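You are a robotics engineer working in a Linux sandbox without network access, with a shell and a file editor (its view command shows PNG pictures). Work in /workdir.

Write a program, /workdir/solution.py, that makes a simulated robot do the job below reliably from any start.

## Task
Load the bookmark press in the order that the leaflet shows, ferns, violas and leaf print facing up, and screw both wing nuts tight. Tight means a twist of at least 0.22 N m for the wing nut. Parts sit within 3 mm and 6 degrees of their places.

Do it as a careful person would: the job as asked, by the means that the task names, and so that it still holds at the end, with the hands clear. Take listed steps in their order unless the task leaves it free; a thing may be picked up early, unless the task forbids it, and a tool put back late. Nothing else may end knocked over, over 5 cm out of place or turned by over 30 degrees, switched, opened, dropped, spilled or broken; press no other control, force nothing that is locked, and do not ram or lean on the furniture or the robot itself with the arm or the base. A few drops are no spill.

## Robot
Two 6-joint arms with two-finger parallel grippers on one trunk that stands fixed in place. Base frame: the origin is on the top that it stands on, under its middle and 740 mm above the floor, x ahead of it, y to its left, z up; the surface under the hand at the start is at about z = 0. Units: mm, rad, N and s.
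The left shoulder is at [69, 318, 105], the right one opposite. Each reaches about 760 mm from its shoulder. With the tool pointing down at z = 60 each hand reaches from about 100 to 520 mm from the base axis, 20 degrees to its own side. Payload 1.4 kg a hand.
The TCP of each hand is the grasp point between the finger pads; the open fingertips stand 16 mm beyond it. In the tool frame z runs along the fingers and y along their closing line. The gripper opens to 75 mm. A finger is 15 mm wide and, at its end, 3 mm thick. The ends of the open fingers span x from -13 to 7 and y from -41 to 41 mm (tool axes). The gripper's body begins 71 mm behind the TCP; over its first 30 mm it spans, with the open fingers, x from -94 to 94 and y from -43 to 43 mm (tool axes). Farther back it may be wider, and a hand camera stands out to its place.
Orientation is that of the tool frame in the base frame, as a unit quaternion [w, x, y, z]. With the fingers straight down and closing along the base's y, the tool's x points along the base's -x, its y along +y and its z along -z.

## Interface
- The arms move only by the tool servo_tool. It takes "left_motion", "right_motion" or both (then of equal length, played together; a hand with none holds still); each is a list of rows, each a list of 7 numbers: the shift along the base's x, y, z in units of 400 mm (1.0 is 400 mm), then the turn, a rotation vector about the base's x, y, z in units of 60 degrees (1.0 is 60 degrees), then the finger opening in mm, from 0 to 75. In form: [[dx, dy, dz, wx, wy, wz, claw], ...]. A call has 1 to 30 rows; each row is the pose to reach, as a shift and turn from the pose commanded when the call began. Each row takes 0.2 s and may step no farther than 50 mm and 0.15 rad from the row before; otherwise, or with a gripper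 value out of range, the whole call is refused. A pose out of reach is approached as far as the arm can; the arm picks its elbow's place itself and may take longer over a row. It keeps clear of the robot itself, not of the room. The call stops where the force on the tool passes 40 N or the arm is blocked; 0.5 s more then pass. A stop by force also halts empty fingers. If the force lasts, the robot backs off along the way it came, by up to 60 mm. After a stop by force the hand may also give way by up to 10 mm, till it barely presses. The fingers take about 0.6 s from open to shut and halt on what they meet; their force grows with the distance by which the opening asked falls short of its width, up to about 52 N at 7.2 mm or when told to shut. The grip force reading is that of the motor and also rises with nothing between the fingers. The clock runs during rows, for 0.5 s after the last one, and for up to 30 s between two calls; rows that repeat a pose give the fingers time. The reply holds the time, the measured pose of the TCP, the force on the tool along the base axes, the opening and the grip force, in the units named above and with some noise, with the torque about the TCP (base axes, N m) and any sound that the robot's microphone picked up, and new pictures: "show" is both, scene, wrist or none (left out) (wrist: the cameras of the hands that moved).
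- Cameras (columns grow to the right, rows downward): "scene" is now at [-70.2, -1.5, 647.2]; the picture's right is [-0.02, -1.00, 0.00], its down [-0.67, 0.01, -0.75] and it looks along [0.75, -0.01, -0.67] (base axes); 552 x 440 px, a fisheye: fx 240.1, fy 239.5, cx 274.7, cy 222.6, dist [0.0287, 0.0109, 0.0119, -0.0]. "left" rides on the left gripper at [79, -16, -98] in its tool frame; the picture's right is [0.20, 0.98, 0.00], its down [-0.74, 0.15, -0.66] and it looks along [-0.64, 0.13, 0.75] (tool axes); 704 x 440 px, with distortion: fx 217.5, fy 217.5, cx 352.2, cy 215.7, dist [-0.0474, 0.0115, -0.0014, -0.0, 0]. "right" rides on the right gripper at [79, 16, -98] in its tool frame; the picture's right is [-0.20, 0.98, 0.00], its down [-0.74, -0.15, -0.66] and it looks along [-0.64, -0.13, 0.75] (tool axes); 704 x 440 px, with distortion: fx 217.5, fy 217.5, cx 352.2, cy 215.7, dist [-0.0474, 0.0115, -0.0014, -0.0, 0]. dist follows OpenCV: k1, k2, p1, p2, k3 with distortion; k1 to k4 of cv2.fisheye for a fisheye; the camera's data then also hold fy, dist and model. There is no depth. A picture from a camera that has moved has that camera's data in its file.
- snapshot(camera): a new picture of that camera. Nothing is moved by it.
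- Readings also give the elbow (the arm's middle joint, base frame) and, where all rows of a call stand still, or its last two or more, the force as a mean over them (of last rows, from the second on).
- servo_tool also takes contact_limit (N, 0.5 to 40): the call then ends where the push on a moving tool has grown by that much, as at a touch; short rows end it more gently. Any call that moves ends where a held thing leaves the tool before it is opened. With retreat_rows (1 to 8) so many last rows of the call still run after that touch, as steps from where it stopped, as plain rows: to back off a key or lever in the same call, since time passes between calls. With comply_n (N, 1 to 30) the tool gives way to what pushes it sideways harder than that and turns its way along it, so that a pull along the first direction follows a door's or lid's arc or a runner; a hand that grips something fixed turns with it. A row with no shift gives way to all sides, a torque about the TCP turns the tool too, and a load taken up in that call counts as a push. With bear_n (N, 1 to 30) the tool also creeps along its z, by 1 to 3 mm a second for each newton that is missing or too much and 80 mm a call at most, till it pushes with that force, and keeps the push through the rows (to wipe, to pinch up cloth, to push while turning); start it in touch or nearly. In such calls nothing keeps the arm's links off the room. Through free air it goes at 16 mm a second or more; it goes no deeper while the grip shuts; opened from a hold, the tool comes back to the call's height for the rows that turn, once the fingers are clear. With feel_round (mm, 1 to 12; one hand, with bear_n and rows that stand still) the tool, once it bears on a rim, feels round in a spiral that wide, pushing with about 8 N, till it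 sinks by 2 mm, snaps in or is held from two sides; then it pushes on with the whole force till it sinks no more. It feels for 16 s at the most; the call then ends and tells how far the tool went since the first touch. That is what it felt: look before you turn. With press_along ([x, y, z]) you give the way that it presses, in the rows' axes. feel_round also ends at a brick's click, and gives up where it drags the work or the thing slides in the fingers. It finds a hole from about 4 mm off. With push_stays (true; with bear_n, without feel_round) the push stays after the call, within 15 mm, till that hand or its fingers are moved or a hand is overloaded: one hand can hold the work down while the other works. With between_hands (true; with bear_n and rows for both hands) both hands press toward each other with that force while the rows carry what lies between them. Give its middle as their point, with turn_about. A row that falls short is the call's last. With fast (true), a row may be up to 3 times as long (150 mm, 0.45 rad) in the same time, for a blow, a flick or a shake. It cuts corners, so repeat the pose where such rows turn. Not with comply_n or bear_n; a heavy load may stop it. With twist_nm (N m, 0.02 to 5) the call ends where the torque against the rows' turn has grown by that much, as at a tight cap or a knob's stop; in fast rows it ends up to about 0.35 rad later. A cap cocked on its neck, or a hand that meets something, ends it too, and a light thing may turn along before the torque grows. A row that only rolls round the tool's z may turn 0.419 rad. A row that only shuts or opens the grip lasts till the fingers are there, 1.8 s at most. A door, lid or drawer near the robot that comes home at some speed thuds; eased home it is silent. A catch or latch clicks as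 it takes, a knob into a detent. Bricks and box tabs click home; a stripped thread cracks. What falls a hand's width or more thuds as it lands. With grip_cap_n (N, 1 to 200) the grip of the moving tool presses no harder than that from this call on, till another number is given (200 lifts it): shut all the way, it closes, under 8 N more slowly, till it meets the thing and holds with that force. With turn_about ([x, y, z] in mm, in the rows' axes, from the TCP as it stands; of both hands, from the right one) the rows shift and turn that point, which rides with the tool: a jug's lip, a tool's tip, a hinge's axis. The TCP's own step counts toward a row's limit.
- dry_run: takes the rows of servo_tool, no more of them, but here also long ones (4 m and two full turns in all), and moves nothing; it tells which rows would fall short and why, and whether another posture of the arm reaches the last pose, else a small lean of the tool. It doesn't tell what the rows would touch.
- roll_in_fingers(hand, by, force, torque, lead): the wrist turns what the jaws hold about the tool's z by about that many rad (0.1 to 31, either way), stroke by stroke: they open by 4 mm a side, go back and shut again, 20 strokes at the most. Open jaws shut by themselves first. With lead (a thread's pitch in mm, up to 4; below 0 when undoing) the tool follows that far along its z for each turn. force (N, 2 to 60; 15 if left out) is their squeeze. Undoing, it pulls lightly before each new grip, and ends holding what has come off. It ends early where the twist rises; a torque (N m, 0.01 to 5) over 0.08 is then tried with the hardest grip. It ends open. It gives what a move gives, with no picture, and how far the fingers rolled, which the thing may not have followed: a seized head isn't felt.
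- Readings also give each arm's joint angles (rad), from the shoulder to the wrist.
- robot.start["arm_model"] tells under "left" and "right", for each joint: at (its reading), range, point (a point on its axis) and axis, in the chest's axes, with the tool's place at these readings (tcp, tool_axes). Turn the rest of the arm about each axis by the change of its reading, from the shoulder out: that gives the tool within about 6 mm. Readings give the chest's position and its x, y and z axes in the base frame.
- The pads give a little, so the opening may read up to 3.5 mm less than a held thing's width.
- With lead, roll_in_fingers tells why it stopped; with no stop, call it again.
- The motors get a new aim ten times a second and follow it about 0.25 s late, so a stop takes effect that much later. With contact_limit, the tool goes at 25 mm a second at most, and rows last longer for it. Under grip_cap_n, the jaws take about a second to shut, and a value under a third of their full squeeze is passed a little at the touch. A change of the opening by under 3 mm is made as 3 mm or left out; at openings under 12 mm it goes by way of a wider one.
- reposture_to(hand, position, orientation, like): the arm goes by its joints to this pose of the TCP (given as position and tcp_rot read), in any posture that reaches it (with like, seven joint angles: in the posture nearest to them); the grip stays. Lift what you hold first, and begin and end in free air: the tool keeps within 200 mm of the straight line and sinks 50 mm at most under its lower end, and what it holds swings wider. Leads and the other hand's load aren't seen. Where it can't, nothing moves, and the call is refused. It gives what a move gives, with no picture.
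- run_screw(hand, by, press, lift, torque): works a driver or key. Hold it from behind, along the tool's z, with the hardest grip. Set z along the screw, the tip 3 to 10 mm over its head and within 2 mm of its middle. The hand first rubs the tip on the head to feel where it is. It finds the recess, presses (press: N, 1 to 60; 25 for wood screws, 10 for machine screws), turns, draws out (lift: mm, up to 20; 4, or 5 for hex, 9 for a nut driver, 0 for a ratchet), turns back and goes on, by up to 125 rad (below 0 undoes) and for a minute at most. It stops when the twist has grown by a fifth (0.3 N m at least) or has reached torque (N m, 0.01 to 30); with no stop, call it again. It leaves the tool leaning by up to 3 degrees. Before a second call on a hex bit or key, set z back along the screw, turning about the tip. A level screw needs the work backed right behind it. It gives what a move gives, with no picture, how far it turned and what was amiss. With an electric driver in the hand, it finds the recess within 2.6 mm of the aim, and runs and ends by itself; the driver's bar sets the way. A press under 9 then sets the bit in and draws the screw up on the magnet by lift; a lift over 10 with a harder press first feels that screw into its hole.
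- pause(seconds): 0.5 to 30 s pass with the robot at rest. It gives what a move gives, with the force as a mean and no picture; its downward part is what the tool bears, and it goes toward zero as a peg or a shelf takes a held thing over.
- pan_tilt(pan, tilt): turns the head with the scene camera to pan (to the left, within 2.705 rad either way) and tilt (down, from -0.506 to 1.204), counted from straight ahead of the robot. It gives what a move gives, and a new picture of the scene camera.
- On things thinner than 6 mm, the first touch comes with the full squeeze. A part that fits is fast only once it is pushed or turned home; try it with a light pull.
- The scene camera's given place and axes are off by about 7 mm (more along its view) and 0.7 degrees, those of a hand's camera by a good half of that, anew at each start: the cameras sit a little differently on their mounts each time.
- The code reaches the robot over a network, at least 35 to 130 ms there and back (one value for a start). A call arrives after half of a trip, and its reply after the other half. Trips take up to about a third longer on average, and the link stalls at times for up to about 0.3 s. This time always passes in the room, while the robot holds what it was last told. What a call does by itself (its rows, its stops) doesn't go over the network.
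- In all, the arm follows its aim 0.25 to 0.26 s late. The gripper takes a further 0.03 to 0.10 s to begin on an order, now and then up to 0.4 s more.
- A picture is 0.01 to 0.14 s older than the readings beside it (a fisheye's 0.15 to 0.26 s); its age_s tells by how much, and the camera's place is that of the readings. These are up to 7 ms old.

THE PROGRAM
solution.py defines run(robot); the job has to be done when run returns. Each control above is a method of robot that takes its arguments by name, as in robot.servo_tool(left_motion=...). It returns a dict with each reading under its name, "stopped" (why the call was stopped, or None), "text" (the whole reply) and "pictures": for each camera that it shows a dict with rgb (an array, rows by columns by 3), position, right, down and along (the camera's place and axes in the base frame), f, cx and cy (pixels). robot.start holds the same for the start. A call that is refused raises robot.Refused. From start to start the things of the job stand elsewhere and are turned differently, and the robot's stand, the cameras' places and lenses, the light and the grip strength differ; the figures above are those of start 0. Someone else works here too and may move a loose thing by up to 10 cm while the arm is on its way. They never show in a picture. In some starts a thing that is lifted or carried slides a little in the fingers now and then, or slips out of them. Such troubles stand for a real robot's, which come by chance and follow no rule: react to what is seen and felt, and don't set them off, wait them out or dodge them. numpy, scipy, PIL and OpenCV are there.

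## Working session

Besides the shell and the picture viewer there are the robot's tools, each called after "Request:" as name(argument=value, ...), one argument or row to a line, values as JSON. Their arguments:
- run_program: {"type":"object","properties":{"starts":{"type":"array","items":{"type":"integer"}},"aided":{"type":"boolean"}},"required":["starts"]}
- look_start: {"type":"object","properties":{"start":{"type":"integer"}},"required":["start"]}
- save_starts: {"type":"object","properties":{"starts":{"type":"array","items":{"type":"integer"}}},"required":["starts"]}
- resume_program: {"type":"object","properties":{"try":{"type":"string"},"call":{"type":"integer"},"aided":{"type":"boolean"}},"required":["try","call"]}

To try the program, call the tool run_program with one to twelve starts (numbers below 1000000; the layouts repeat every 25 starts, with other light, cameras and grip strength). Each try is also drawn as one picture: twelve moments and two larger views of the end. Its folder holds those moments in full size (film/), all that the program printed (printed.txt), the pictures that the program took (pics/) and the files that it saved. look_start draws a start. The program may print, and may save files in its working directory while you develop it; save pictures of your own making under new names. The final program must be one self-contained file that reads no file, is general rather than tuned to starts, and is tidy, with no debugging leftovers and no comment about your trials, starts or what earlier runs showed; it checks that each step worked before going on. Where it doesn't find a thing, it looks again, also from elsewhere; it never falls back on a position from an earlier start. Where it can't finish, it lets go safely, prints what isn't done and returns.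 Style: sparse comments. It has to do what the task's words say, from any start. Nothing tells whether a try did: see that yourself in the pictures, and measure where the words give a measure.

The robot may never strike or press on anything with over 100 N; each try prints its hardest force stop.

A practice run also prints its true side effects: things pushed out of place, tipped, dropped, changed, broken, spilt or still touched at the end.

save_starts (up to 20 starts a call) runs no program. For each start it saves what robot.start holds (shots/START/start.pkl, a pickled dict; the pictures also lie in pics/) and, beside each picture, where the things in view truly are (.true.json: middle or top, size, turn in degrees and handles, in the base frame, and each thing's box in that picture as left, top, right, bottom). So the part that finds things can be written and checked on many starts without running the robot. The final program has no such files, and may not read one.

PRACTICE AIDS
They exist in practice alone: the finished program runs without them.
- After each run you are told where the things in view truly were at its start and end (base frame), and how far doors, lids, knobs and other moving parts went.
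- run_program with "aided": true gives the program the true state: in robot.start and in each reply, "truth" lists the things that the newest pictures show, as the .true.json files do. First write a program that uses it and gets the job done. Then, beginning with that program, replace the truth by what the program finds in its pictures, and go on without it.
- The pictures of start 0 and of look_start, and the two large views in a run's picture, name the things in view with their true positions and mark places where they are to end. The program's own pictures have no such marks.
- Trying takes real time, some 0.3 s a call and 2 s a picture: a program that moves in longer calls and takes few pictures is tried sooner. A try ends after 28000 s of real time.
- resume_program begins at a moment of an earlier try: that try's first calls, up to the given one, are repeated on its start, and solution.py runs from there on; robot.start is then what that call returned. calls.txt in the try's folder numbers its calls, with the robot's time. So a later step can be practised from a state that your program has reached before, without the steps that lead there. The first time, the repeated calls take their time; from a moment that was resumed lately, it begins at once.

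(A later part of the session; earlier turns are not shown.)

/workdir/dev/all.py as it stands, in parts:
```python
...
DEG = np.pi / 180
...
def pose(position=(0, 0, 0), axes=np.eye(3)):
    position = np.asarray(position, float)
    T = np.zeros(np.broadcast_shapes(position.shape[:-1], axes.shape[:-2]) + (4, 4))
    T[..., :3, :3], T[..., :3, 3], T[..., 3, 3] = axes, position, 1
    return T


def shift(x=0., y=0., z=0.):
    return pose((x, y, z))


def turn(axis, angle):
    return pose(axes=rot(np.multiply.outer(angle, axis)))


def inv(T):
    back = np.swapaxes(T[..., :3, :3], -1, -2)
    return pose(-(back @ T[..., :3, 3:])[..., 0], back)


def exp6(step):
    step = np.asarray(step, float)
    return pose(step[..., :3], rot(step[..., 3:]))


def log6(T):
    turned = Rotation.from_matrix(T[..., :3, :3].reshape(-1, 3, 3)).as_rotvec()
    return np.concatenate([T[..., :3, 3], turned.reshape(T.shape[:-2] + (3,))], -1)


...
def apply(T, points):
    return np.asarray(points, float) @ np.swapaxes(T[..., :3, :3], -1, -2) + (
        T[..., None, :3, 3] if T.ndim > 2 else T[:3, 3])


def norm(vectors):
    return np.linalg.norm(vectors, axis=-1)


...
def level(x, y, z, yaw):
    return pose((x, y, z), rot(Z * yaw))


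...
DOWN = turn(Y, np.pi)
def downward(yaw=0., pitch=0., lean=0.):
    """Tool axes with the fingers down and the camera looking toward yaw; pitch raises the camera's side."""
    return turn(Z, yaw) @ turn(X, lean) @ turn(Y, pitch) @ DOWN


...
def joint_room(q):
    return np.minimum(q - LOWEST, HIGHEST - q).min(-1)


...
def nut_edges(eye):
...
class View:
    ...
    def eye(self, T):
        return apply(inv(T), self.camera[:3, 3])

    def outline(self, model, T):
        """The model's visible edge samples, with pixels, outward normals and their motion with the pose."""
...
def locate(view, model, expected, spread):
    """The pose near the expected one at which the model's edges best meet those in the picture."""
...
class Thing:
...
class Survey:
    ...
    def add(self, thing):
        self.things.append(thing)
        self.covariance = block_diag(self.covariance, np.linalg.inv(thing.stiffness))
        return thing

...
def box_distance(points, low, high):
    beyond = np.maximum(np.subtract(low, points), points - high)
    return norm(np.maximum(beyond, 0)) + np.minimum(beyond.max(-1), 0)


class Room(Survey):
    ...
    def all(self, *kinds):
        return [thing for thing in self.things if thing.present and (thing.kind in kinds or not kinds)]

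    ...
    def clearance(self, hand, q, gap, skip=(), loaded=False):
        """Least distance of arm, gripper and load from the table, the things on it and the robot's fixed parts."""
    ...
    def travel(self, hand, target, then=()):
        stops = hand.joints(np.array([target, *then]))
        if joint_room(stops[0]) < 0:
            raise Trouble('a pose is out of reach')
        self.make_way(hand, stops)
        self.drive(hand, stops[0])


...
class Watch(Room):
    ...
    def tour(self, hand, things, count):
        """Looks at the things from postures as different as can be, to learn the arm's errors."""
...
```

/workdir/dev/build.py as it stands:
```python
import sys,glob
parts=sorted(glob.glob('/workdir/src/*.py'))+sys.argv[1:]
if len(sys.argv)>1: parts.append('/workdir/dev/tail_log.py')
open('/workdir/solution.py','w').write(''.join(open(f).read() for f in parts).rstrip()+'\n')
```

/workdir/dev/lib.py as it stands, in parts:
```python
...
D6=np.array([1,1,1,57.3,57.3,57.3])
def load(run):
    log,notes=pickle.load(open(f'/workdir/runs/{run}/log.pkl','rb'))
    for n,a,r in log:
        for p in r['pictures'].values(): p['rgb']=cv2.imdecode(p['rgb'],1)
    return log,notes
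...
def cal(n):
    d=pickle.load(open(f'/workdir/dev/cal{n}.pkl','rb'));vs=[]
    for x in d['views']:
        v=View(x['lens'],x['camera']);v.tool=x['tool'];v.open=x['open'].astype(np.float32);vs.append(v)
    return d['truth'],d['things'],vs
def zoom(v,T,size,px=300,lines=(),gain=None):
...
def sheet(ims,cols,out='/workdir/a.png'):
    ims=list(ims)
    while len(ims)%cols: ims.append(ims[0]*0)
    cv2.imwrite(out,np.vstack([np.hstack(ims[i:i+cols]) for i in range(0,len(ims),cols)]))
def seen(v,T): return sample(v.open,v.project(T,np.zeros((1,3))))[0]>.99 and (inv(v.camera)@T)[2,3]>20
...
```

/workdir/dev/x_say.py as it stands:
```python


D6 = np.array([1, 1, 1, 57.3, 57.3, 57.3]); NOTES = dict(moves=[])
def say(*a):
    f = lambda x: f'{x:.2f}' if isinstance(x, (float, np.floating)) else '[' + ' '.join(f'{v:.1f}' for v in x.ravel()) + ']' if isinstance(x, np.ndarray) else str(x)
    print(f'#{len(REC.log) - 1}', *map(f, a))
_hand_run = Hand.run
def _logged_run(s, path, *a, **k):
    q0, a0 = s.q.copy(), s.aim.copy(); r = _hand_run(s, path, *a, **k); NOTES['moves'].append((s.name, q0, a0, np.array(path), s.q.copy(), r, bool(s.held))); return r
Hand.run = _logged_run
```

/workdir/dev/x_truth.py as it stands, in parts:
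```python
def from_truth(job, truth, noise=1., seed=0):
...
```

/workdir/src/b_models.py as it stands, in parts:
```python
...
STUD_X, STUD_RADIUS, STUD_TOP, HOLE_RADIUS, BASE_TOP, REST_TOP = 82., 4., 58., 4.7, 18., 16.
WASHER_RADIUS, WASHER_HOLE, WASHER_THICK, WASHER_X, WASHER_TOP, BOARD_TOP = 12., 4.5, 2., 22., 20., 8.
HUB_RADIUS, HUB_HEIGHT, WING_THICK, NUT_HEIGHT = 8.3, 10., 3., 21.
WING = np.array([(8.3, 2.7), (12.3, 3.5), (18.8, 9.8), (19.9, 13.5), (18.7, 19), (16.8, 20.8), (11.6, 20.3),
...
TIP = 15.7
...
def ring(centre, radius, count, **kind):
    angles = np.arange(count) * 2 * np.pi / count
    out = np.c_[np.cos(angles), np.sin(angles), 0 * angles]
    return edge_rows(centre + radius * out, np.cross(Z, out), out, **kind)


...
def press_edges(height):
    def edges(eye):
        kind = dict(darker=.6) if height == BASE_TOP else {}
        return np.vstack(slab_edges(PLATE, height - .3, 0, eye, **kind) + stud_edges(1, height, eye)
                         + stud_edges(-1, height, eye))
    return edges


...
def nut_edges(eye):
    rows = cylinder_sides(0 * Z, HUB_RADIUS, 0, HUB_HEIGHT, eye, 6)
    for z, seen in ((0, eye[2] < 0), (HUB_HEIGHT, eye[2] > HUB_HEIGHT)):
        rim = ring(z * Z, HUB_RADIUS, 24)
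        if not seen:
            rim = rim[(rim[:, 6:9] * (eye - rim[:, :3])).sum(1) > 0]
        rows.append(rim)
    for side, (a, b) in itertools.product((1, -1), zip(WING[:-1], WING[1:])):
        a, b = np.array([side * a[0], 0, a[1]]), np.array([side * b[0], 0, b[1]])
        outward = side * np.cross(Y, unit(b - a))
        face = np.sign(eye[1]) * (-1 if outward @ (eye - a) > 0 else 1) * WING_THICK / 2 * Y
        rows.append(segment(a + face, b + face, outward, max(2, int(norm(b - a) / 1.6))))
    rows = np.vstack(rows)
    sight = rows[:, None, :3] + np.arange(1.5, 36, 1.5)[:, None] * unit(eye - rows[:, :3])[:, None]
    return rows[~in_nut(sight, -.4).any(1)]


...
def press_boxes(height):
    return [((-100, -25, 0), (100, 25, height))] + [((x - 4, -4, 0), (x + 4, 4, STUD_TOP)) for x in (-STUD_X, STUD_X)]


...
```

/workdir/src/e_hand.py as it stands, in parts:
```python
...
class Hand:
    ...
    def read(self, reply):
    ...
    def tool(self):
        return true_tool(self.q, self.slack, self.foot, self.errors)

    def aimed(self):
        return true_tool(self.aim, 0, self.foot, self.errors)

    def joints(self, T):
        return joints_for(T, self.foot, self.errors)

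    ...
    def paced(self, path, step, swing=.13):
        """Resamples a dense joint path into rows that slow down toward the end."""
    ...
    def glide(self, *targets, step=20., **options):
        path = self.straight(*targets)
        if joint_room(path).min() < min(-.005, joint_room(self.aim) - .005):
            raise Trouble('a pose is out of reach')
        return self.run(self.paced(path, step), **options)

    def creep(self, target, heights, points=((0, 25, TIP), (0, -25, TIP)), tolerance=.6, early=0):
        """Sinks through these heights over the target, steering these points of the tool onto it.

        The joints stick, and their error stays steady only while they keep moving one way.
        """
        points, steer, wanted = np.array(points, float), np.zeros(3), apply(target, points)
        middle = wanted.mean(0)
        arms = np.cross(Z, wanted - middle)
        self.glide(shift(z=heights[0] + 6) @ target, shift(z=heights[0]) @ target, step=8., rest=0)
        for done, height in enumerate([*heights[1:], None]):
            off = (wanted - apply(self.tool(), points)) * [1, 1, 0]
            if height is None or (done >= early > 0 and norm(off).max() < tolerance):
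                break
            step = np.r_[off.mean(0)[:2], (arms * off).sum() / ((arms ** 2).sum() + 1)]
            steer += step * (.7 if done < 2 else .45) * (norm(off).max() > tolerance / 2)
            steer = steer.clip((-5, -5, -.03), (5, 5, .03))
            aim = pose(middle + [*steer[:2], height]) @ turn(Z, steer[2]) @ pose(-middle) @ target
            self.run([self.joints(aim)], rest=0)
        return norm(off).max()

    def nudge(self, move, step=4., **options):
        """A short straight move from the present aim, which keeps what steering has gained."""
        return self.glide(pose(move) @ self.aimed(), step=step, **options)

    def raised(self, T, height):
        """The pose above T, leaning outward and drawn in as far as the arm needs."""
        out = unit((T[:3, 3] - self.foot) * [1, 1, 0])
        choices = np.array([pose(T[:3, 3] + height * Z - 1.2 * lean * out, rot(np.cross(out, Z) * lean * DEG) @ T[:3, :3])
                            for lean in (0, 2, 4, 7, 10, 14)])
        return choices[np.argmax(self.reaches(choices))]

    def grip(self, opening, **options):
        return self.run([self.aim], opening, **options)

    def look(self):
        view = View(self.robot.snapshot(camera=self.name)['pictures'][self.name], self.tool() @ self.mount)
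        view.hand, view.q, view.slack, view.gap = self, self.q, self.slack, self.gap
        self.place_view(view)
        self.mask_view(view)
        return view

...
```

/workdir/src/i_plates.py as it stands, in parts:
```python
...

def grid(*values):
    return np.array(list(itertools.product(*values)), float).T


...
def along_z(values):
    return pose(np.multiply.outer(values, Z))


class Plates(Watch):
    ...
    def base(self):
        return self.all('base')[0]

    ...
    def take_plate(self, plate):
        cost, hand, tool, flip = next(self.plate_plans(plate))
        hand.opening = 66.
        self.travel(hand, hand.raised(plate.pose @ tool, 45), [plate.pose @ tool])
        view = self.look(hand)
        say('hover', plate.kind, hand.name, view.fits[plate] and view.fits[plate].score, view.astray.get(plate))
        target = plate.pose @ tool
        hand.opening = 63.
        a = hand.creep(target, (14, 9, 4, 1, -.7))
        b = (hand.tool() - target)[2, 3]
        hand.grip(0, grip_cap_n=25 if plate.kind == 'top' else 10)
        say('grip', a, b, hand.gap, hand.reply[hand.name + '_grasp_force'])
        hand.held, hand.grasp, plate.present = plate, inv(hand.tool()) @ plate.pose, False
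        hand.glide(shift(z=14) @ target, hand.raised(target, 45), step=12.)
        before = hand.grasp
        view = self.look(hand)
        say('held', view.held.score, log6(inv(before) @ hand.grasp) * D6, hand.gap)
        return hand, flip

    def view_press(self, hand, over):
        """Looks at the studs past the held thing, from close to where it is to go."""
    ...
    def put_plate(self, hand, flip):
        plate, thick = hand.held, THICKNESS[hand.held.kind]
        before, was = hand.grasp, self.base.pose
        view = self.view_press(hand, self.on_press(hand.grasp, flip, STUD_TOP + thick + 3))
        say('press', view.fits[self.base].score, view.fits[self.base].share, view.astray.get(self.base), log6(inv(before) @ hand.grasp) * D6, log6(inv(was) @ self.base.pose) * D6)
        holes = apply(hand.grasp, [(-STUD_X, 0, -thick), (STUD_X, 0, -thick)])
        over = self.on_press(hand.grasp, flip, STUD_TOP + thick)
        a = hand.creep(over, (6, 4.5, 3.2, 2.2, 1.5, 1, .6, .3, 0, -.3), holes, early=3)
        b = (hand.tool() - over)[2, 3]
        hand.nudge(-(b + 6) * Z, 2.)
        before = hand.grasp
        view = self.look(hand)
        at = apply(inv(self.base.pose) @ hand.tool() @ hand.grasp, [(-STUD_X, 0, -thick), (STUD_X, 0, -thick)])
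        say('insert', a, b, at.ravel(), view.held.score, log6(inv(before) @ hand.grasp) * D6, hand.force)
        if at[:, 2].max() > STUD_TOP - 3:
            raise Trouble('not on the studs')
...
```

Request:
run_program(
  starts=[2,3],
  aided=true,
)

```text
start 2: the program ran to its end; ended at 198 s after 129 calls; force stops 0; side effects: none; picture: runs/010_start2/film.png
truly, at the start (base frame, mm): bookmark press base middle [189.0, -216.0, 29.0], turned 103.0 degrees; fern blotter middle [245.0, 45.0, 18.0], turned 3.0 degrees; corrugated spacer middle [305.0, -417.0, 18.0], turned 32.0 degrees; viola blotter middle [248.0, -34.0, 18.0], turned 3.0 degrees; corrugated spacer middle [241.0, 125.0, 18.0], turned 3.0 degrees; press top board middle [348.0, -485.0, 22.0], turned 32.0 degrees; wide washer middle [316.0, -207.0, 19.0], turned -74.0 degrees; wide washer middle [328.0, -249.0, 19.0], turned -74.0 degrees; wing nut middle [447.0, -134.0, 9.0], turned -113.0 degrees; wing nut middle [459.0, -214.0, 9.0], turned -142.0 degrees; wing nut board middle [322.0, -228.0, 10.0], turned -74.0 degrees; press board rest middle [326.0, -451.0, 8.0], turned -58.0 degrees; leaflet middle [613.0, -171.0, 133.0], turned -90.0 degrees; yard pothos middle [687.0, 405.0, 87.0], turned -95.0 degrees; blotter rest middle [245.0, 45.0, 8.0], turned -87.0 degrees
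truly, at the end (base frame, mm): bookmark press base middle [189.0, -216.0, 29.0], turned 103.0 degrees; fern blotter middle [189.0, -217.0, 20.0], turned 103.0 degrees; corrugated spacer middle [188.0, -217.0, 24.0], turned 103.0 degrees; corrugated spacer middle [188.0, -217.0, 32.0], turned 103.0 degrees; press top board middle [188.0, -216.0, 40.0], turned 103.0 degrees; wide washer middle [316.0, -207.0, 19.0], turned -74.0 degrees; wide washer middle [328.0, -249.0, 19.0], turned -74.0 degrees; wing nut middle [447.0, -134.0, 9.0], turned -113.0 degrees; wing nut middle [459.0, -214.0, 9.0], turned -142.0 degrees; wing nut board middle [322.0, -228.0, 10.0], turned -74.0 degrees; press board rest middle [326.0, -451.0, 8.0], turned -58.0 degrees; blotter rest middle [245.0, 45.0, 8.0], turned -87.0 degrees; yard pothos middle [687.0, 405.0, 87.0], turned -95.0 degrees; leaflet middle [613.0, -171.0, 133.0], turned -90.0 degrees
#18 hover fern right 0.82 1.22
#24 grip 0.35 3.04 49.60 8.50
#26 held 0.72 [0.0 0.3 -0.3 0.3 -0.1 0.1] 49.60
#28 press 0.63 0.63 1.10 [0.2 -0.0 0.3 0.0 0.1 -0.1] [0.5 0.9 -0.1 0.0 -0.0 0.1]
#34 insert 0.32 2.99 [-82.2 0.2 51.4 81.8 0.8 51.7] 0.74 [-0.0 0.0 -0.1 -0.4 -0.1 0.0] [-0.3 0.7 0.4]
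#38 after 0.74 [0.1 -0.0 0.2 -0.1 0.1 0.1]
#40 hover spacer right 0.79 0.66
#46 grip 0.26 1.74 49.60 10.60
#48 held 0.66 [0.2 0.3 0.2 -0.0 -0.1 -0.2] 49.60
#50 press 0.73 0.60 1.32 [0.0 0.0 0.1 0.1 -0.1 0.0] [-0.0 -0.0 -0.0 0.1 -0.0 0.0]
#58 insert 0.41 2.31 [-81.7 0.4 52.8 82.3 -0.2 53.4] 0.78 [0.0 0.0 0.0 0.1 0.0 -0.0] [-0.3 0.7 0.2]
#62 after 0.61 [-0.7 0.2 0.2 -0.1 0.1 -0.2]
#64 hover viola right 0.91 1.15
#70 grip 0.33 1.79 49.60 10.60
#72 held 0.77 [-0.0 0.4 -0.3 0.1 -0.2 0.1] 49.60
#75 press 0.60 0.60 1.78 [0.0 0.0 0.5 0.6 0.2 -0.1] [0.1 0.0 -0.0 0.1 0.0 -0.0]
#81 insert 0.44 2.87 [-81.6 -0.1 52.4 82.4 0.2 52.9] 0.87 [0.0 -0.0 -0.2 -0.6 -0.1 -0.0] [-0.1 0.6 0.7]
#85 after 0.76 [-0.1 0.4 0.2 0.0 0.2 -0.2]
#87 hover spacer right 0.78 1.32
#93 grip 0.64 -2.07 49.60 11.30
#95 held 0.65 [-0.0 -0.2 0.3 0.8 0.1 0.1] 49.60
#97 press 0.72 0.66 4.22 [0.2 0.1 0.3 -0.2 0.1 -0.1] [0.0 0.1 -0.1 0.1 -0.0 0.0]
#103 insert 0.31 3.15 [-81.7 0.4 53.0 82.3 0.3 52.5] 0.70 [0.2 -0.1 -0.3 -0.2 0.1 0.1] [0.6 -0.4 0.2]
#107 after 0.58 [-0.7 0.5 0.0 0.0 -0.0 -0.2]
#109 hover top right 0.84 0.43
#115 grip 0.71 1.82 49.60 21.50
#117 held 0.73 [-0.0 -0.2 0.7 0.8 0.1 0.1] 49.60
#119 press 0.57 0.62 3.32 [0.0 0.0 0.1 -0.1 0.0 0.0] [0.3 0.1 -0.0 0.1 -0.0 0.1]
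#125 insert 0.40 2.38 [-80.9 -0.0 51.2 83.1 -0.2 51.6] 0.78 [0.0 -0.0 -0.4 -0.7 -0.1 0.0] [0.9 0.8 -0.7]
#129 after 0.61 [0.4 0.1 -0.0 0.0 -0.1 -0.2]
cpu 19

start 3: the program ran to its end; ended at 198 s after 140 calls; force stops 0; side effects: none; picture: runs/010_start3/film.png
truly, at the start (base frame, mm): bookmark press base middle [253.0, 282.0, 29.0], turned 176.0 degrees; fern blotter middle [435.0, 434.0, 18.0], turned -38.0 degrees; corrugated spacer middle [248.0, 83.0, 18.0], turned -56.0 degrees; viola blotter middle [386.0, 371.0, 18.0], turned -38.0 degrees; corrugated spacer middle [484.0, 497.0, 18.0], turned -38.0 degrees; press top board middle [209.0, 32.0, 22.0], turned -51.0 degrees; wide washer middle [450.0, 159.0, 19.0], turned -113.0 degrees; wide washer middle [433.0, 119.0, 19.0], turned -113.0 degrees; wing nut middle [514.0, 201.0, 9.0], turned 50.0 degrees; wing nut middle [123.0, -17.0, 9.0], turned 31.0 degrees; blotter rest middle [435.0, 434.0, 8.0], turned -128.0 degrees; wing nut board middle [442.0, 139.0, 10.0], turned -113.0 degrees; press board rest middle [215.0, 60.0, 8.0], turned -146.0 degrees; leaflet middle [616.0, 7.0, 133.0], turned -137.0 degrees; yard pilea middle [199.0, -475.0, 98.0], turned 153.0 degrees
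truly, at the end (base frame, mm): bookmark press base middle [252.0, 282.0, 29.0], turned 176.0 degrees; fern blotter middle [252.0, 282.0, 20.0], turned -4.0 degrees; viola blotter middle [252.0, 282.0, 28.0], turned -4.0 degrees; corrugated spacer middle [484.0, 497.0, 18.0], turned -38.0 degrees; press top board middle [253.0, 282.0, 36.0], turned -4.0 degrees; wide washer middle [433.0, 119.0, 19.0], turned -113.0 degrees; wing nut middle [514.0, 201.0, 9.0], turned 50.0 degrees; wing nut middle [123.0, -17.0, 9.0], turned 31.0 degrees; press board rest middle [215.0, 60.0, 8.0], turned -146.0 degrees; blotter rest middle [435.0, 434.0, 8.0], turned -128.0 degrees; wing nut board middle [442.0, 139.0, 10.0], turned -113.0 degrees; leaflet middle [616.0, 7.0, 133.0], turned -137.0 degrees; yard pilea middle [199.0, -475.0, 98.0], turned 153.0 degrees
#20 hover fern left 0.90 0.99
#26 grip 0.57 2.71 49.80 9.80
#28 held 0.77 [0.1 0.4 -0.7 0.5 -0.1 -0.2] 49.80
#30 press 0.71 0.55 2.26 [0.1 0.1 0.0 -0.8 0.1 -0.0] [0.0 -0.1 -0.1 -0.0 0.1 0.0]
#36 insert 0.36 2.41 [82.0 0.1 53.0 -82.0 -0.3 53.8] 0.79 [-0.1 -0.0 0.2 0.1 -0.0 0.0] [-0.3 0.0 0.1]
#40 after 0.72 [0.5 0.0 0.3 0.0 0.0 0.1]
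#42 hover spacer left 0.81 1.16
#48 grip 1.01 0.15 49.80 12.00
#50 held 0.54 [0.1 -0.1 -0.2 -0.3 0.2 -0.1] 49.80
#52 press 0.77 0.54 1.74 [-0.0 0.2 -0.2 -1.1 0.0 0.0] [-0.1 -0.0 0.0 0.1 0.0 -0.0]
#62 insert 0.54 0.69 [82.6 0.2 50.6 -81.4 0.3 52.2] 0.67 [0.1 -0.1 -0.4 1.8 -0.3 -0.0] [0.6 0.9 0.2]
#66 after 0.64 [0.7 -0.0 0.1 -0.0 0.1 0.0]
#68 hover viola left 0.91 0.88
#74 grip 0.19 1.07 49.80 12.30
#76 held 0.82 [0.0 0.2 -0.4 -0.1 -0.1 -0.3] 49.80
#78 press 0.59 0.54 1.53 [0.1 0.0 0.2 -0.1 0.2 0.0] [0.0 0.0 0.0 0.1 0.0 -0.0]
#86 insert 0.50 1.63 [82.0 0.2 51.3 -82.0 -0.0 51.7] 0.77 [-0.0 0.0 0.1 -0.3 0.1 0.0] [0.4 0.3 -0.6]
#90 after 0.72 [0.4 1.0 0.2 0.1 -0.1 -0.1]
#92 hover spacer left 0.02 None
#98 grip 0.88 2.39 0.00 0.00
#100 held 0.14 [0.0 0.0 0.0 0.0 0.0 0.0] 0.00
#102 press 0.68 0.97 2.48 [0.0 0.0 0.0 0.0 0.0 0.0] [0.0 0.1 0.0 0.1 -0.0 -0.1]
#114 insert 0.90 1.23 [81.6 0.2 51.1 -82.4 0.4 52.1] 0.42 [0.0 0.0 0.0 0.0 0.0 0.0] [0.2 0.4 0.7]
#118 after 0.71 [0.7 0.1 -0.4 0.1 -0.1 0.1]
#120 hover top left 0.85 1.41
#126 grip 0.13 0.77 49.40 22.50
#128 held 0.74 [0.0 0.2 -0.1 -0.9 -0.0 0.0] 49.40
#130 press 0.68 0.56 2.97 [0.2 0.1 -0.1 -0.7 0.0 -0.0] [-0.3 -0.7 -0.3 -0.1 0.1 -0.0]
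#136 insert 0.33 1.89 [80.5 -0.1 52.6 -83.4 -0.5 53.4] 0.79 [0.0 -0.1 -0.2 0.9 -0.1 0.0] [-0.2 0.2 -0.2]
#140 after 0.63 [-0.2 -0.3 -0.3 -0.0 0.0 0.2]
cpu 18
```

```bash
cd /workdir/dev; python3 - <<'E'
from lib import *
log,N=load('010_start3')
for i in (0,1,42,92): print(i,log[i][0],[(t['name'][:8],t['centre']) for t in log[i][2]['truth'] if 'spacer' in t['name'] or 'top' in t['name']],log[i][2].get('left_position'))
print(log[41][2]['left_position'],log[91][2]['left_position'])
sheet([log[i][2]['pictures']['left']['rgb'][...,::-1] for i in (42,52,62,92)],2)
E
```

```text
0 start [('corrugat', [248.0, 83.0, 18.0]), ('corrugat', [484.0, 497.0, 18.0]), ('press to', [209.0, 32.0, 22.0])] [393.3, 296.9, 113.2]
1 pan_tilt [('corrugat', [248.0, 83.0, 18.0]), ('corrugat', [484.0, 497.0, 18.0]), ('press to', [209.0, 32.0, 22.0])] [393.2, 296.7, 113.2]
42 snapshot [('corrugat', [248.0, 83.0, 18.0]), ('corrugat', [484.0, 497.0, 18.0]), ('press to', [209.0, 32.0, 22.0])] None
92 snapshot [('corrugat', [252.0, 282.0, 24.0]), ('corrugat', [484.0, 497.0, 18.0]), ('press to', [209.0, 32.0, 22.0])] None
[230.5, 115.2, 75.6] [413.0, 447.9, 74.9]
```

View /workdir/a.png

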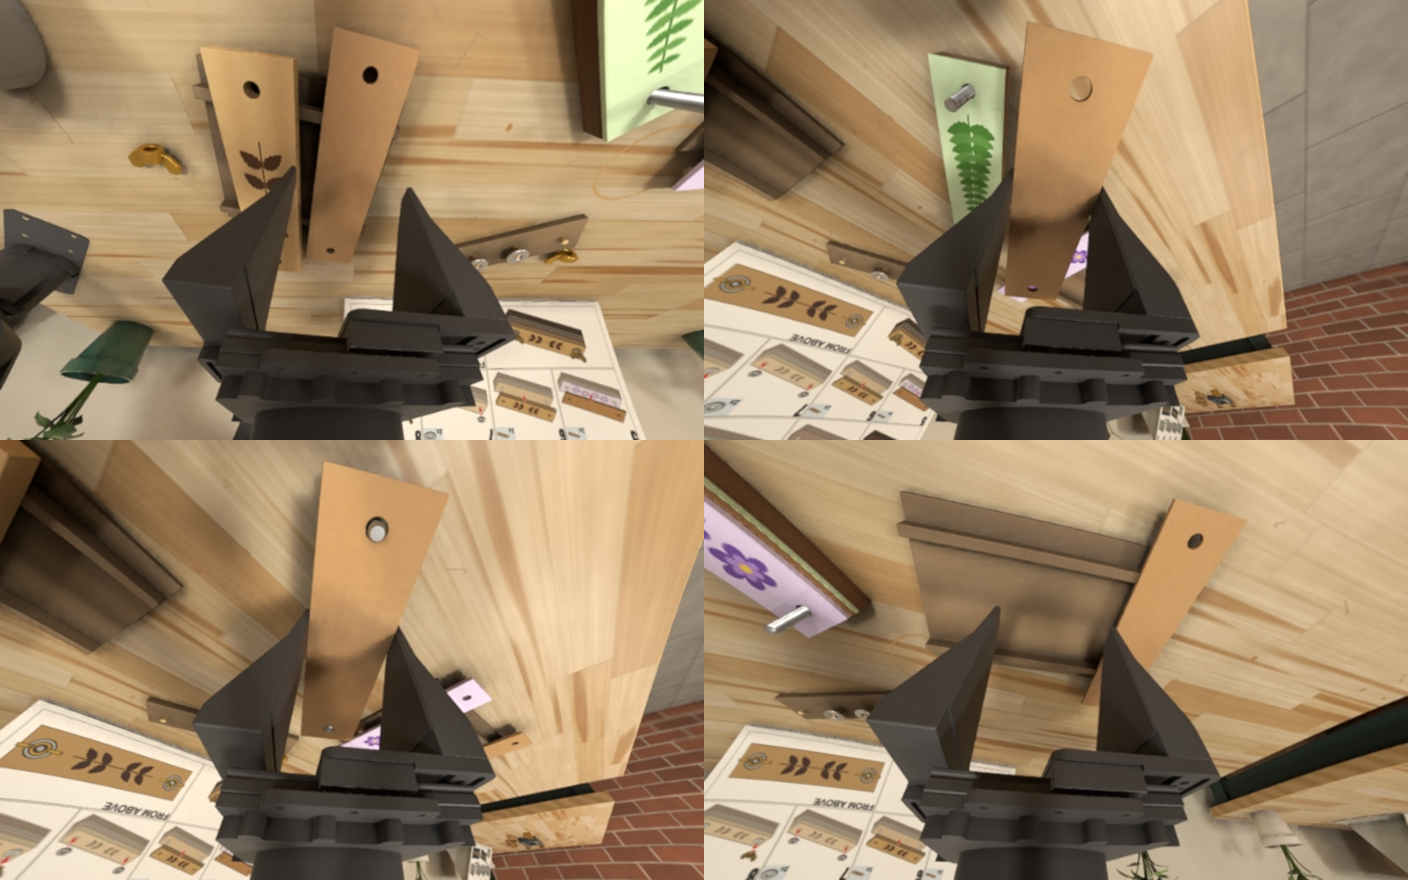

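```bash
cd /workdir/dev; cat > t16.py <<'E'
from lib import *
rng=np.random.default_rng(0);ims=[]
for n in (4,9,5,8,2,0):
    truth,things,vs=cal(n)
    for t in truth:
        if t['name']=='wing nut':
            T=level(*t['centre'][:2],8.4,t['yaw']*DEG)@turn(X,np.pi/2)@shift(z=-10.5);c=sorted([v for v in vs if v.outline(nut_edges,T)[4]>.8 and norm(v.eye(T))<330],key=lambda v:norm(v.eye(T)))[:4]
            for v in c:
                f=locate(v,nut_edges,T@exp6(rng.normal(size=6)*[3,0,3,0,.1,0]),[5,.7,5,3*DEG,10*DEG,10*DEG]);e=log6(inv(T)@f.pose)*D6
                im=zoom(v,f.pose@shift(z=10),60,200,[nut_edges(v.eye(f.pose))[:,:3]-10*Z]);cv2.putText(im,f'{n} {f.score:.2f} {norm(e[:3]):.1f}',(3,14),0,.5,(255,0,0),2);ims.append(im)
sheet(ims,9)
E
python3 t16.py
```

```text
(no output)
```

View /workdir/a.png

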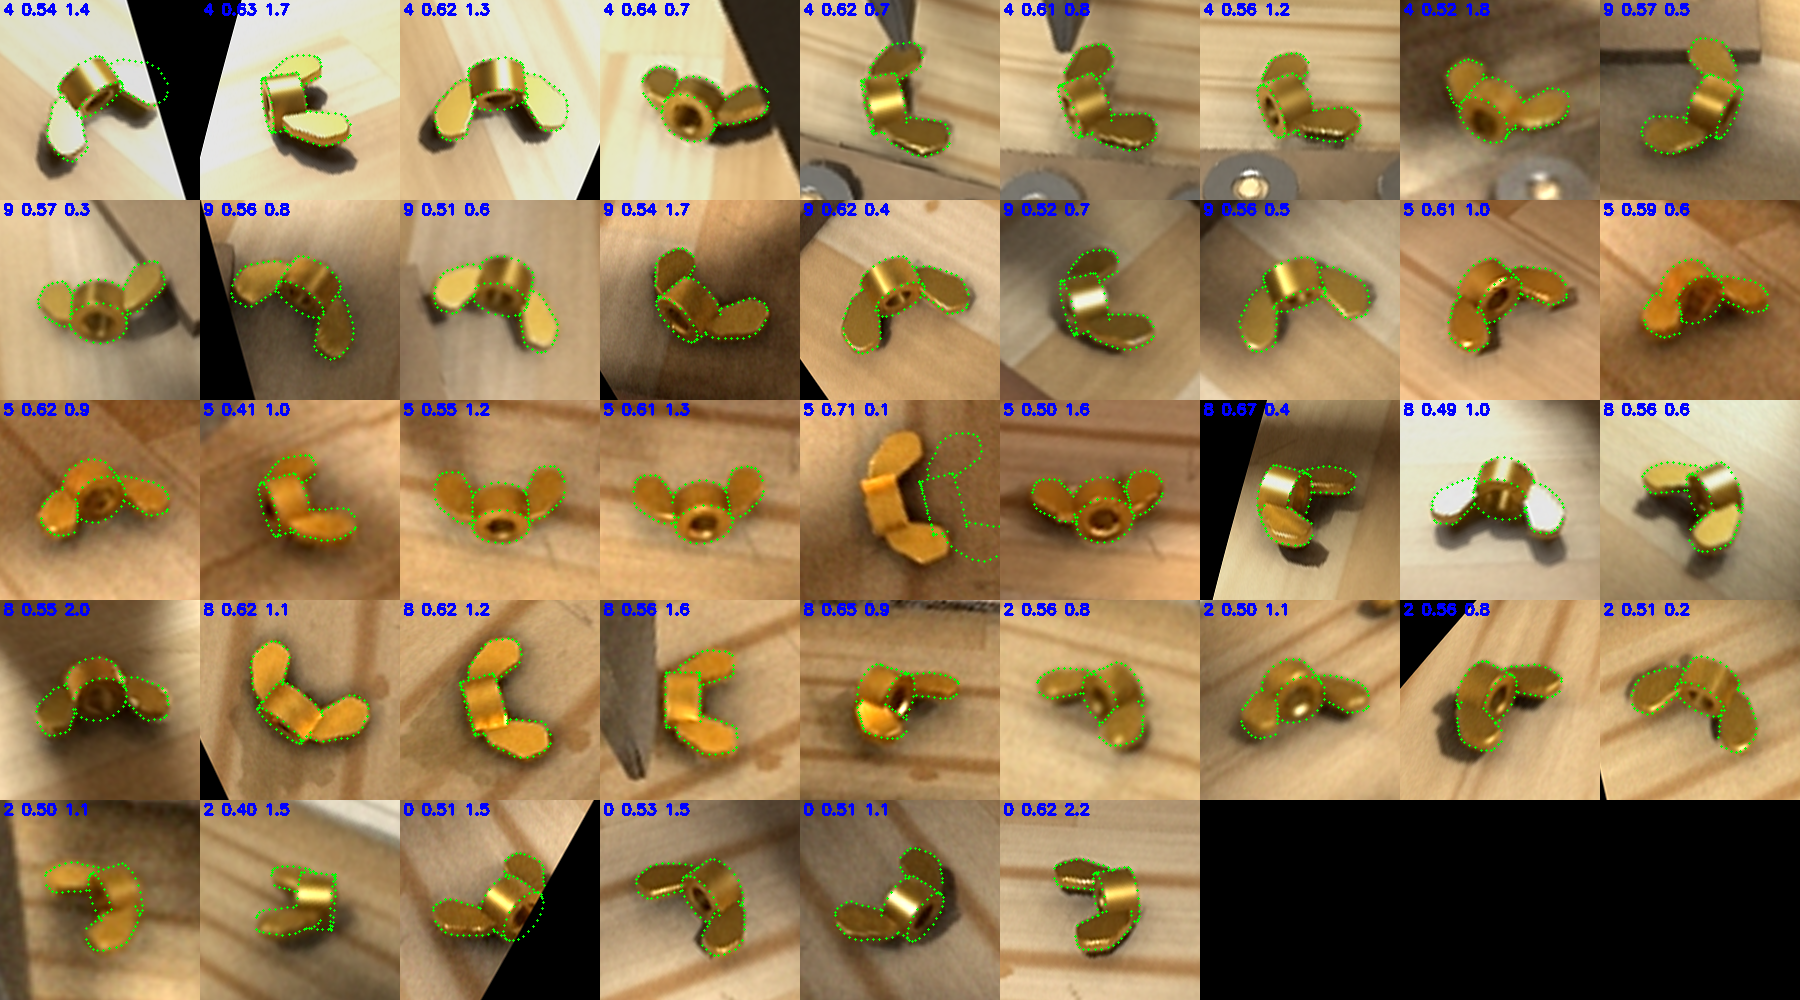

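```bash
cd /workdir; python3 - <<'E'
s=open('src/b_models.py').read()
s=s.replace('''        rows.append(rim)
    for side, (a, b)''','''        rows += [rim, ring(z * Z, BORE_RADIUS, 14)] if seen else [rim]
    for side, (a, b)''')
s=s.replace("HUB_RADIUS, HUB_HEIGHT, WING_THICK, NUT_HEIGHT = 8.3, 10., 3., 21.","HUB_RADIUS, BORE_RADIUS, HUB_HEIGHT, WING_THICK, WING_WIDEST, NUT_HEIGHT = 8.3, 4.2, 10., 3., 13.5, 21.\nPITCH = 1.25")
open('src/b_models.py','w').write(s)
s=open('src/e_hand.py').read()
a=s.index('    def creep(');b=s.index('    def nudge(')
s=s[:a]+'''    def creep(self, target, heights, points=((0, 25, TIP), (0, -25, TIP)), tolerance=.6, early=0):
        """Sinks through these heights over the target, steering these points of the tool onto it.

        The joints stick, and their error stays steady only while they keep moving one way.
        """
        points, steer, wanted = np.array(points, float), np.zeros(4), apply(target, points)
        middle = wanted.mean(0)
        arms = np.cross(Z, wanted - middle)
        self.glide(shift(z=heights[0] + 5) @ target, shift(z=heights[0]) @ target, step=8., rest=0)
        for done, height in enumerate(heights):
            off = wanted + height * Z - apply(self.tool(), points)
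            miss = norm(off[:, :2]).max()
            if done == len(heights) - 1 or (done >= early > 0 and miss < tolerance):
                return miss
            step = np.r_[off.mean(0), (arms * off).sum() / ((arms ** 2).sum() + 1)]
            step[[0, 1, 3]] *= miss > tolerance / 2
            steer = np.clip(steer + step * (.7 if done < 2 else .45), (-5, -5, -3.5, -.03), (5, 5, 6, .03))
            aim = pose(middle + steer[:3] + heights[done + 1] * Z) @ turn(Z, steer[3]) @ pose(-middle) @ target
            self.run([self.joints(aim)], rest=0)

'''+s[b:]
open('src/e_hand.py','w').write(s)
s=open('src/i_plates.py').read()
s=s.replace("(14, 9, 4, 1, -.7)","(14, 9, 5, 2, 0)").replace("(6, 4.5, 3.2, 2.2, 1.5, 1, .6, .3, 0, -.3)","APPROACH")
s=s.replace("def grid(","APPROACH = (7, 5.3, 3.8, 2.7, 2, 1.6, 1.3, 1, .8, .6)\n\n\ndef grid(")
open('src/i_plates.py','w').write(s)
E
cat > dev/e6.py <<'E'
class Exp(Plates):
    def on_stud(self, grasp, side, yaw, z):
        return self.base.pose @ shift(side * STUD_X, 0, z) @ turn(Z, yaw) @ inv(grasp)

    def stud_yaw(self, hand, grasp, side, z):
        yaws = np.arange(36) * 10 * DEG; tools = self.on_stud(grasp, side, yaws, z); q = hand.joints(tools)
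        merit = np.minimum(joint_room(q), .25) - .05 * abs(q[:, 5]) - 9 * (self.clearance(hand, q, 50, [self.base]) < 8)
        return yaws[np.argmax(merit)]

    def pick(self, hand, thing, tool, opening, force):
        hand.opening = opening + 10
        self.travel(hand, hand.raised(thing.pose @ tool, 40), [thing.pose @ tool])
        was = thing.pose; view = self.look(hand)
        say('hover', thing.kind, view.fits[thing] and view.fits[thing].score, view.astray.get(thing), log6(inv(was) @ thing.pose) * D6)
        target = thing.pose @ tool; hand.opening = opening
        a = hand.creep(target, (16, 10, 5, 2, 0), [(0, 0, TIP)]); b = (hand.tool() - target)[2, 3]
        hand.grip(0, grip_cap_n=force)
        say('grip', a, b, hand.gap, hand.reply[hand.name + '_grasp_force'])
        hand.held, hand.grasp, thing.present = thing, inv(hand.tool()) @ thing.pose, False
        hand.glide(shift(z=14) @ target, hand.raised(target, 35), step=12.)
        before = hand.grasp; view = self.look(hand)
        say('held', view.held.score, log6(inv(before) @ hand.grasp) * D6, hand.gap)

    def washer(self, hand, side):
        w = self.all('washer')[0]
        yaw, pitch = grid(np.arange(24) * 15 * DEG, np.arange(-24, 25, 8) * DEG)
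        tools = turn(Z, yaw) @ shift(z=-5) @ downward(0, pitch) @ shift(z=-TIP); q = hand.joints(w.pose @ tools)
        merit = np.minimum(joint_room(q), .2) - .2 * abs(pitch) - .02 * abs(q[:, 5]) - 9 * (self.clearance(hand, q, 36, [w]) < 3)
        self.pick(hand, w, tools[np.argmax(merit)], 36, 12)
        yaw = self.stud_yaw(hand, hand.grasp, side, STUD_TOP + 10)
        view = self.view_press(hand, self.on_stud(hand.grasp, side, yaw, STUD_TOP + 5))
        over = self.on_stud(hand.grasp, side, yaw, STUD_TOP + 2)
        a = hand.creep(over, APPROACH, apply(hand.grasp, [(0, 0, -2)]), early=3); b = (hand.tool() - over)[2, 3]
        hand.nudge(-(b + 6.5) * Z, 2.); before = hand.grasp; view = self.look(hand)
        say('insert', a, b, apply(inv(self.base.pose) @ hand.tool() @ hand.grasp, [0, 0, -2]), view.held.score, log6(inv(before) @ hand.grasp) * D6, hand.force)
        hand.grip(38); hand.held = None
        hand.glide(shift(z=20) @ hand.aimed(), hand.raised(hand.aimed(), 40)); self.look(hand)

    def upright(self, hand):
        n = self.all('nut')[0]
        if n.pose[2, 1] < 0: n.pose = n.prior = n.pose @ turn(Z, np.pi)
        end, tilt = grid((0, np.pi), np.arange(0, 41, 5) * DEG)
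        tools = shift(z=WING_WIDEST) @ turn(X, tilt - np.pi / 2) @ turn(Z, end + np.pi / 2) @ DOWN @ shift(z=4.5 - TIP)
        q = hand.joints(n.pose @ tools); c = self.clearance(hand, q, 54, [n])
        merit = np.minimum(joint_room(q), .1) * 5 + tilt - 9 * (c < .3) - 9 * (joint_room(q) < .03); k = np.argmax(merit); say('tilt', tilt[k] / DEG, end[k], c[k], merit[k])
        self.pick(hand, n, tools[k], 54, 15)
        x, y, yaw, short = self.random.uniform((150, -400, -np.pi, 0), (450, 0, np.pi, 25 * DEG), (1500, 4)).T
        lean = np.sign((inv(hand.grasp))[1, 2]) * -1
        places = pose(np.c_[x, y, HUB_RADIUS * np.sin(short) + .3]) @ turn(Z, yaw) @ turn(X, short * lean)
        tools = places @ inv(hand.grasp); q = hand.joints(tools); ok = np.flatnonzero(joint_room(q) > .1)[:400]
        around = np.min([box_distance(apply(inv(t.pose), places[ok, :3, 3]), *b) for t in self.all() for b in t.boxes], 0)
        merit = -short[ok] - 9 * (self.clearance(hand, q[ok], 54) < 3) + np.minimum(around, 50) / 30; k = ok[np.argmax(merit)]
        say('spot', places[k, :3, 3], short[k] / DEG, merit.max(), np.arccos(-tools[k, 2, 2]) / DEG)
        self.travel(hand, hand.raised(tools[k], 30)); self.look(hand); tool = places[k] @ inv(hand.grasp)
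        hand.creep(tool, (10, 5, 2, 0), [(0, 0, TIP)]); hand.grip(56); hand.held = None
        hand.glide(shift(z=30) @ tool @ shift(z=-10))
        n = self.add(Thing('nut', level(x[k], y[k], 0, yaw[k]), [4, 4, .3, .5 * DEG, .5 * DEG, 8 * DEG])); view = self.look(hand)
        say('stood', view.fits[n].score, log6(inv(n.prior) @ n.pose) * D6)
        return n

    def take_nut(self, hand, n):
        tools = turn(Z, np.array([-1, 1]) * np.pi / 2) @ shift(z=7) @ DOWN @ shift(z=-TIP)
        self.pick(hand, n, tools[np.argmin(abs(hand.joints(n.pose @ tools)[:, 5]))], 54, 20)

    def nut_on(self, hand, side):
        yaws = np.arange(72) * 5 * DEG; q = hand.joints(self.on_stud(hand.grasp, side, yaws, STUD_TOP)); yaw = yaws[np.argmin(abs(q[:, 5] + 1.57))]
        view = self.view_press(hand, self.on_stud(hand.grasp, side, yaw, STUD_TOP + 5))
        over = self.on_stud(hand.grasp, side, yaw, STUD_TOP)
        a = hand.creep(over, APPROACH, apply(hand.grasp, [(0, 0, 0)]), early=3); b = (hand.tool() - over)[2, 3]
        hand.nudge(-(b + 5) * Z, 2.); before = hand.grasp; view = self.look(hand)
        say('insert', a, b, log6(inv(self.base.pose) @ hand.tool() @ hand.grasp) * D6, view.held.score, log6(inv(before) @ hand.grasp) * D6, hand.force)

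    def twist(self, hand, side, angle, sink, **k):
        c = self.base.pose @ shift(side * STUD_X); t = np.linspace(0, 1, 30)
        return hand.run(hand.paced(hand.joints(c @ along_z(-sink * t) @ turn(Z, -angle * t) @ inv(c) @ hand.aimed()), 20), **k)

def setup(robot, height):
    global J
    robot.start['pictures'] = {n: robot.snapshot(camera=n)['pictures'][n] for n in ('left', 'right')} if 'left' not in robot.start['pictures'] or 'right' not in robot.start['pictures'] else robot.start['pictures']
    J = Exp([Hand(robot, n) for n in ('left', 'right')]); seen = {}
    def gather():
        for t in REC.truth or []:
            if t['size'][0] == 200 and t['foot_top_z'][0] > 17: continue
            if not any(k[0] == t['name'] and norm(np.subtract(k[1], t['centre'])) < 15 for k in seen): seen[(t['name'], tuple(t['centre']))] = t
    gather(); robot.pan_tilt(pan=-.3, tilt=1.2); gather(); from_truth(J, list(seen.values()), .3)
    J.height = height; J.base.model, J.base.boxes = press_edges(height), press_boxes(height)
    return J

def run(robot):
    say(list(robot.start)); robot.start.update(robot.pause(seconds=.5) | dict(pictures={}))
    J = setup(robot, 46.); h = J.hands[1]
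    J.tour(h, J.all('base', 'board'), 6)
    J.washer(h, 1); J.washer(h, -1)
    n = J.upright(h); J.take_nut(h, n); J.nut_on(h, 1)
    for k in range(4):
        ok = J.twist(h, 1, np.pi / 4, .16); say('twist', ok, (inv(J.base.pose) @ h.tool() @ h.grasp)[:3, 3], h.force, h.torque * 10, h.reply['text'][-200:] if not ok else '')
    J.look(h); h.grip(58); h.held = None; J.look(h)
E
python3 dev/build.py dev/x_truth.py dev/x_say.py dev/e6.py
```

```text
(no output)
```

Request:
resume_program(
  try="010_start2",
  call=129,
  aided=true,
)

```text
start 2: the program crashed; ended at 307 s after 81 calls; force stops 0; side effects: none; picture: runs/011_start2/film.png
truly, at the start (base frame, mm): bookmark press base middle [189.0, -216.0, 29.0], turned 103.0 degrees; fern blotter middle [245.0, 45.0, 18.0], turned 3.0 degrees; corrugated spacer middle [305.0, -417.0, 18.0], turned 32.0 degrees; viola blotter middle [248.0, -34.0, 18.0], turned 3.0 degrees; corrugated spacer middle [241.0, 125.0, 18.0], turned 3.0 degrees; press top board middle [348.0, -485.0, 22.0], turned 32.0 degrees; wide washer middle [316.0, -207.0, 19.0], turned -74.0 degrees; wide washer middle [328.0, -249.0, 19.0], turned -74.0 degrees; wing nut middle [447.0, -134.0, 9.0], turned -113.0 degrees; wing nut middle [459.0, -214.0, 9.0], turned -142.0 degrees; wing nut board middle [322.0, -228.0, 10.0], turned -74.0 degrees; press board rest middle [326.0, -451.0, 8.0], turned -58.0 degrees; leaflet middle [613.0, -171.0, 133.0], turned -90.0 degrees; yard pothos middle [687.0, 405.0, 87.0], turned -95.0 degrees; blotter rest middle [245.0, 45.0, 8.0], turned -87.0 degrees
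truly, at the end (base frame, mm): bookmark press base middle [189.0, -216.0, 29.0], turned 103.0 degrees; fern blotter middle [189.0, -217.0, 20.0], turned 103.0 degrees; corrugated spacer middle [188.0, -217.0, 24.0], turned 103.0 degrees; viola blotter middle [188.0, -217.0, 28.0], turned 103.0 degrees; corrugated spacer middle [188.0, -217.0, 32.0], turned 103.0 degrees; press top board middle [188.0, -216.0, 40.0], turned 103.0 degrees; wide washer middle [170.0, -137.0, 47.0], turned -37.0 degrees; wide washer middle [207.0, -296.0, 47.0], turned -9.0 degrees; wing nut middle [239.0, -362.0, 10.0], turned 124.0 degrees; wing nut middle [459.0, -214.0, 9.0], turned -142.0 degrees; press board rest middle [326.0, -451.0, 8.0], turned -58.0 degrees; wing nut board middle [322.0, -228.0, 10.0], turned -74.0 degrees; yard pothos middle [687.0, 405.0, 87.0], turned -95.0 degrees; blotter rest middle [245.0, 45.0, 8.0], turned -87.0 degrees; leaflet middle [613.0, -171.0, 133.0], turned -90.0 degrees
#0 ['stopped', 'text', 'time', 'left_position', 'left_tcp_rot', 'left_ft_force', 'left_wrist_torque', 'left_finger_gap', 'left_grasp_force', 'left_joint angles', 'left_elbow', 'right_position', 'right_tcp_rot', 'right_ft_force', 'right_wrist_torque', 'right_finger_gap', 'right_grasp_force', 'right_joint angles', 'right_elbow', 'chest position', 'chest axes', 'head pan, tilt', 'taken', 'truth', 'pictures', 'arm_model']
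#20 hover washer 0.56 1.15 [-0.2 -0.5 -0.0 0.0 0.0 0.0]
#26 grip 0.43 0.76 23.20 12.80
#28 held 0.61 [-0.6 -0.5 0.2 2.9 0.7 -0.0] 23.20
#36 insert 0.37 2.94 [81.6 -0.2 51.8] 0.57 [0.5 0.0 -0.1 0.4 0.6 0.0] [0.0 -0.2 -0.2]
#41 hover washer 0.45 None [0.0 0.0 0.0 0.0 0.0 -0.0]
#47 grip 0.19 0.20 22.10 13.40
#49 held 0.66 [1.3 -0.8 -1.2 -2.0 0.3 -0.0] 21.80
#58 insert 0.27 2.74 [-81.7 -0.9 51.2] 0.43 [0.0 0.0 0.0 0.0 0.0 0.0] [0.1 0.4 4.5]
#61 tilt 40.00 0.00 0.36 1.20
#63 hover nut 0.58 1.55 [0.3 0.0 -0.3 0.2 -0.2 -0.0]
#69 grip 0.37 0.97 38.90 14.50
#71 held 0.65 [-1.0 0.4 0.4 1.2 2.1 4.3] 38.60
#71 spot [235.9 -362.1 1.2] 6.20 1.56 44.87
#81 stood 0.57 [-0.0 -0.3 0.0 -0.1 0.0 1.9]
cpu 10
Traceback (most recent call last):
  File "solution.py", line 1259, in run
    try: _run(rec)
         ~~~~^^^^^
  File "solution.py", line 1235, in run
    n = J.upright(h); J.take_nut(h, n); J.nut_on(h, 1)
                      ~~~~~~~~~~^^^^^^
  File "solution.py", line 1204, in take_nut
    self.pick(hand, n, tools[np.argmin(abs(hand.joints(n.pose @ tools)[:, 5]))], 54, 20)
    ~~~~~~~~~^^^^^^^^^^^^^^^^^^^^^^^^^^^^^^^^^^^^^^^^^^^^^^^^^^^^^^^^^^^^^^^^^^^^^^^^^^^
  File "solution.py", line 1153, in pick
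    self.travel(hand, hand.raised(thing.pose @ tool, 40), [thing.pose @ tool])
    ~~~~~~~~~~~^^^^^^^^^^^^^^^^^^^^^^^^^^^^^^^^^^^^^^^^^^^^^^^^^^^^^^^^^^^^^^^
  File "solution.py", line 924, in travel
    self.drive(hand, stops[0])
    ~~~~~~~~~~^^^^^^^^^^^^^^^^
  File "solution.py", line 900, in drive
    for stop in self.route(hand, goal, margin):
                ~~~~~~~~~~^^^^^^^^^^^^^^^^^^^^
  File "solution.py", line 897, in route
    raise Trouble(f'the {hand.name} arm has no clear way')
<run_path>.Trouble: the right arm has no clear way
```

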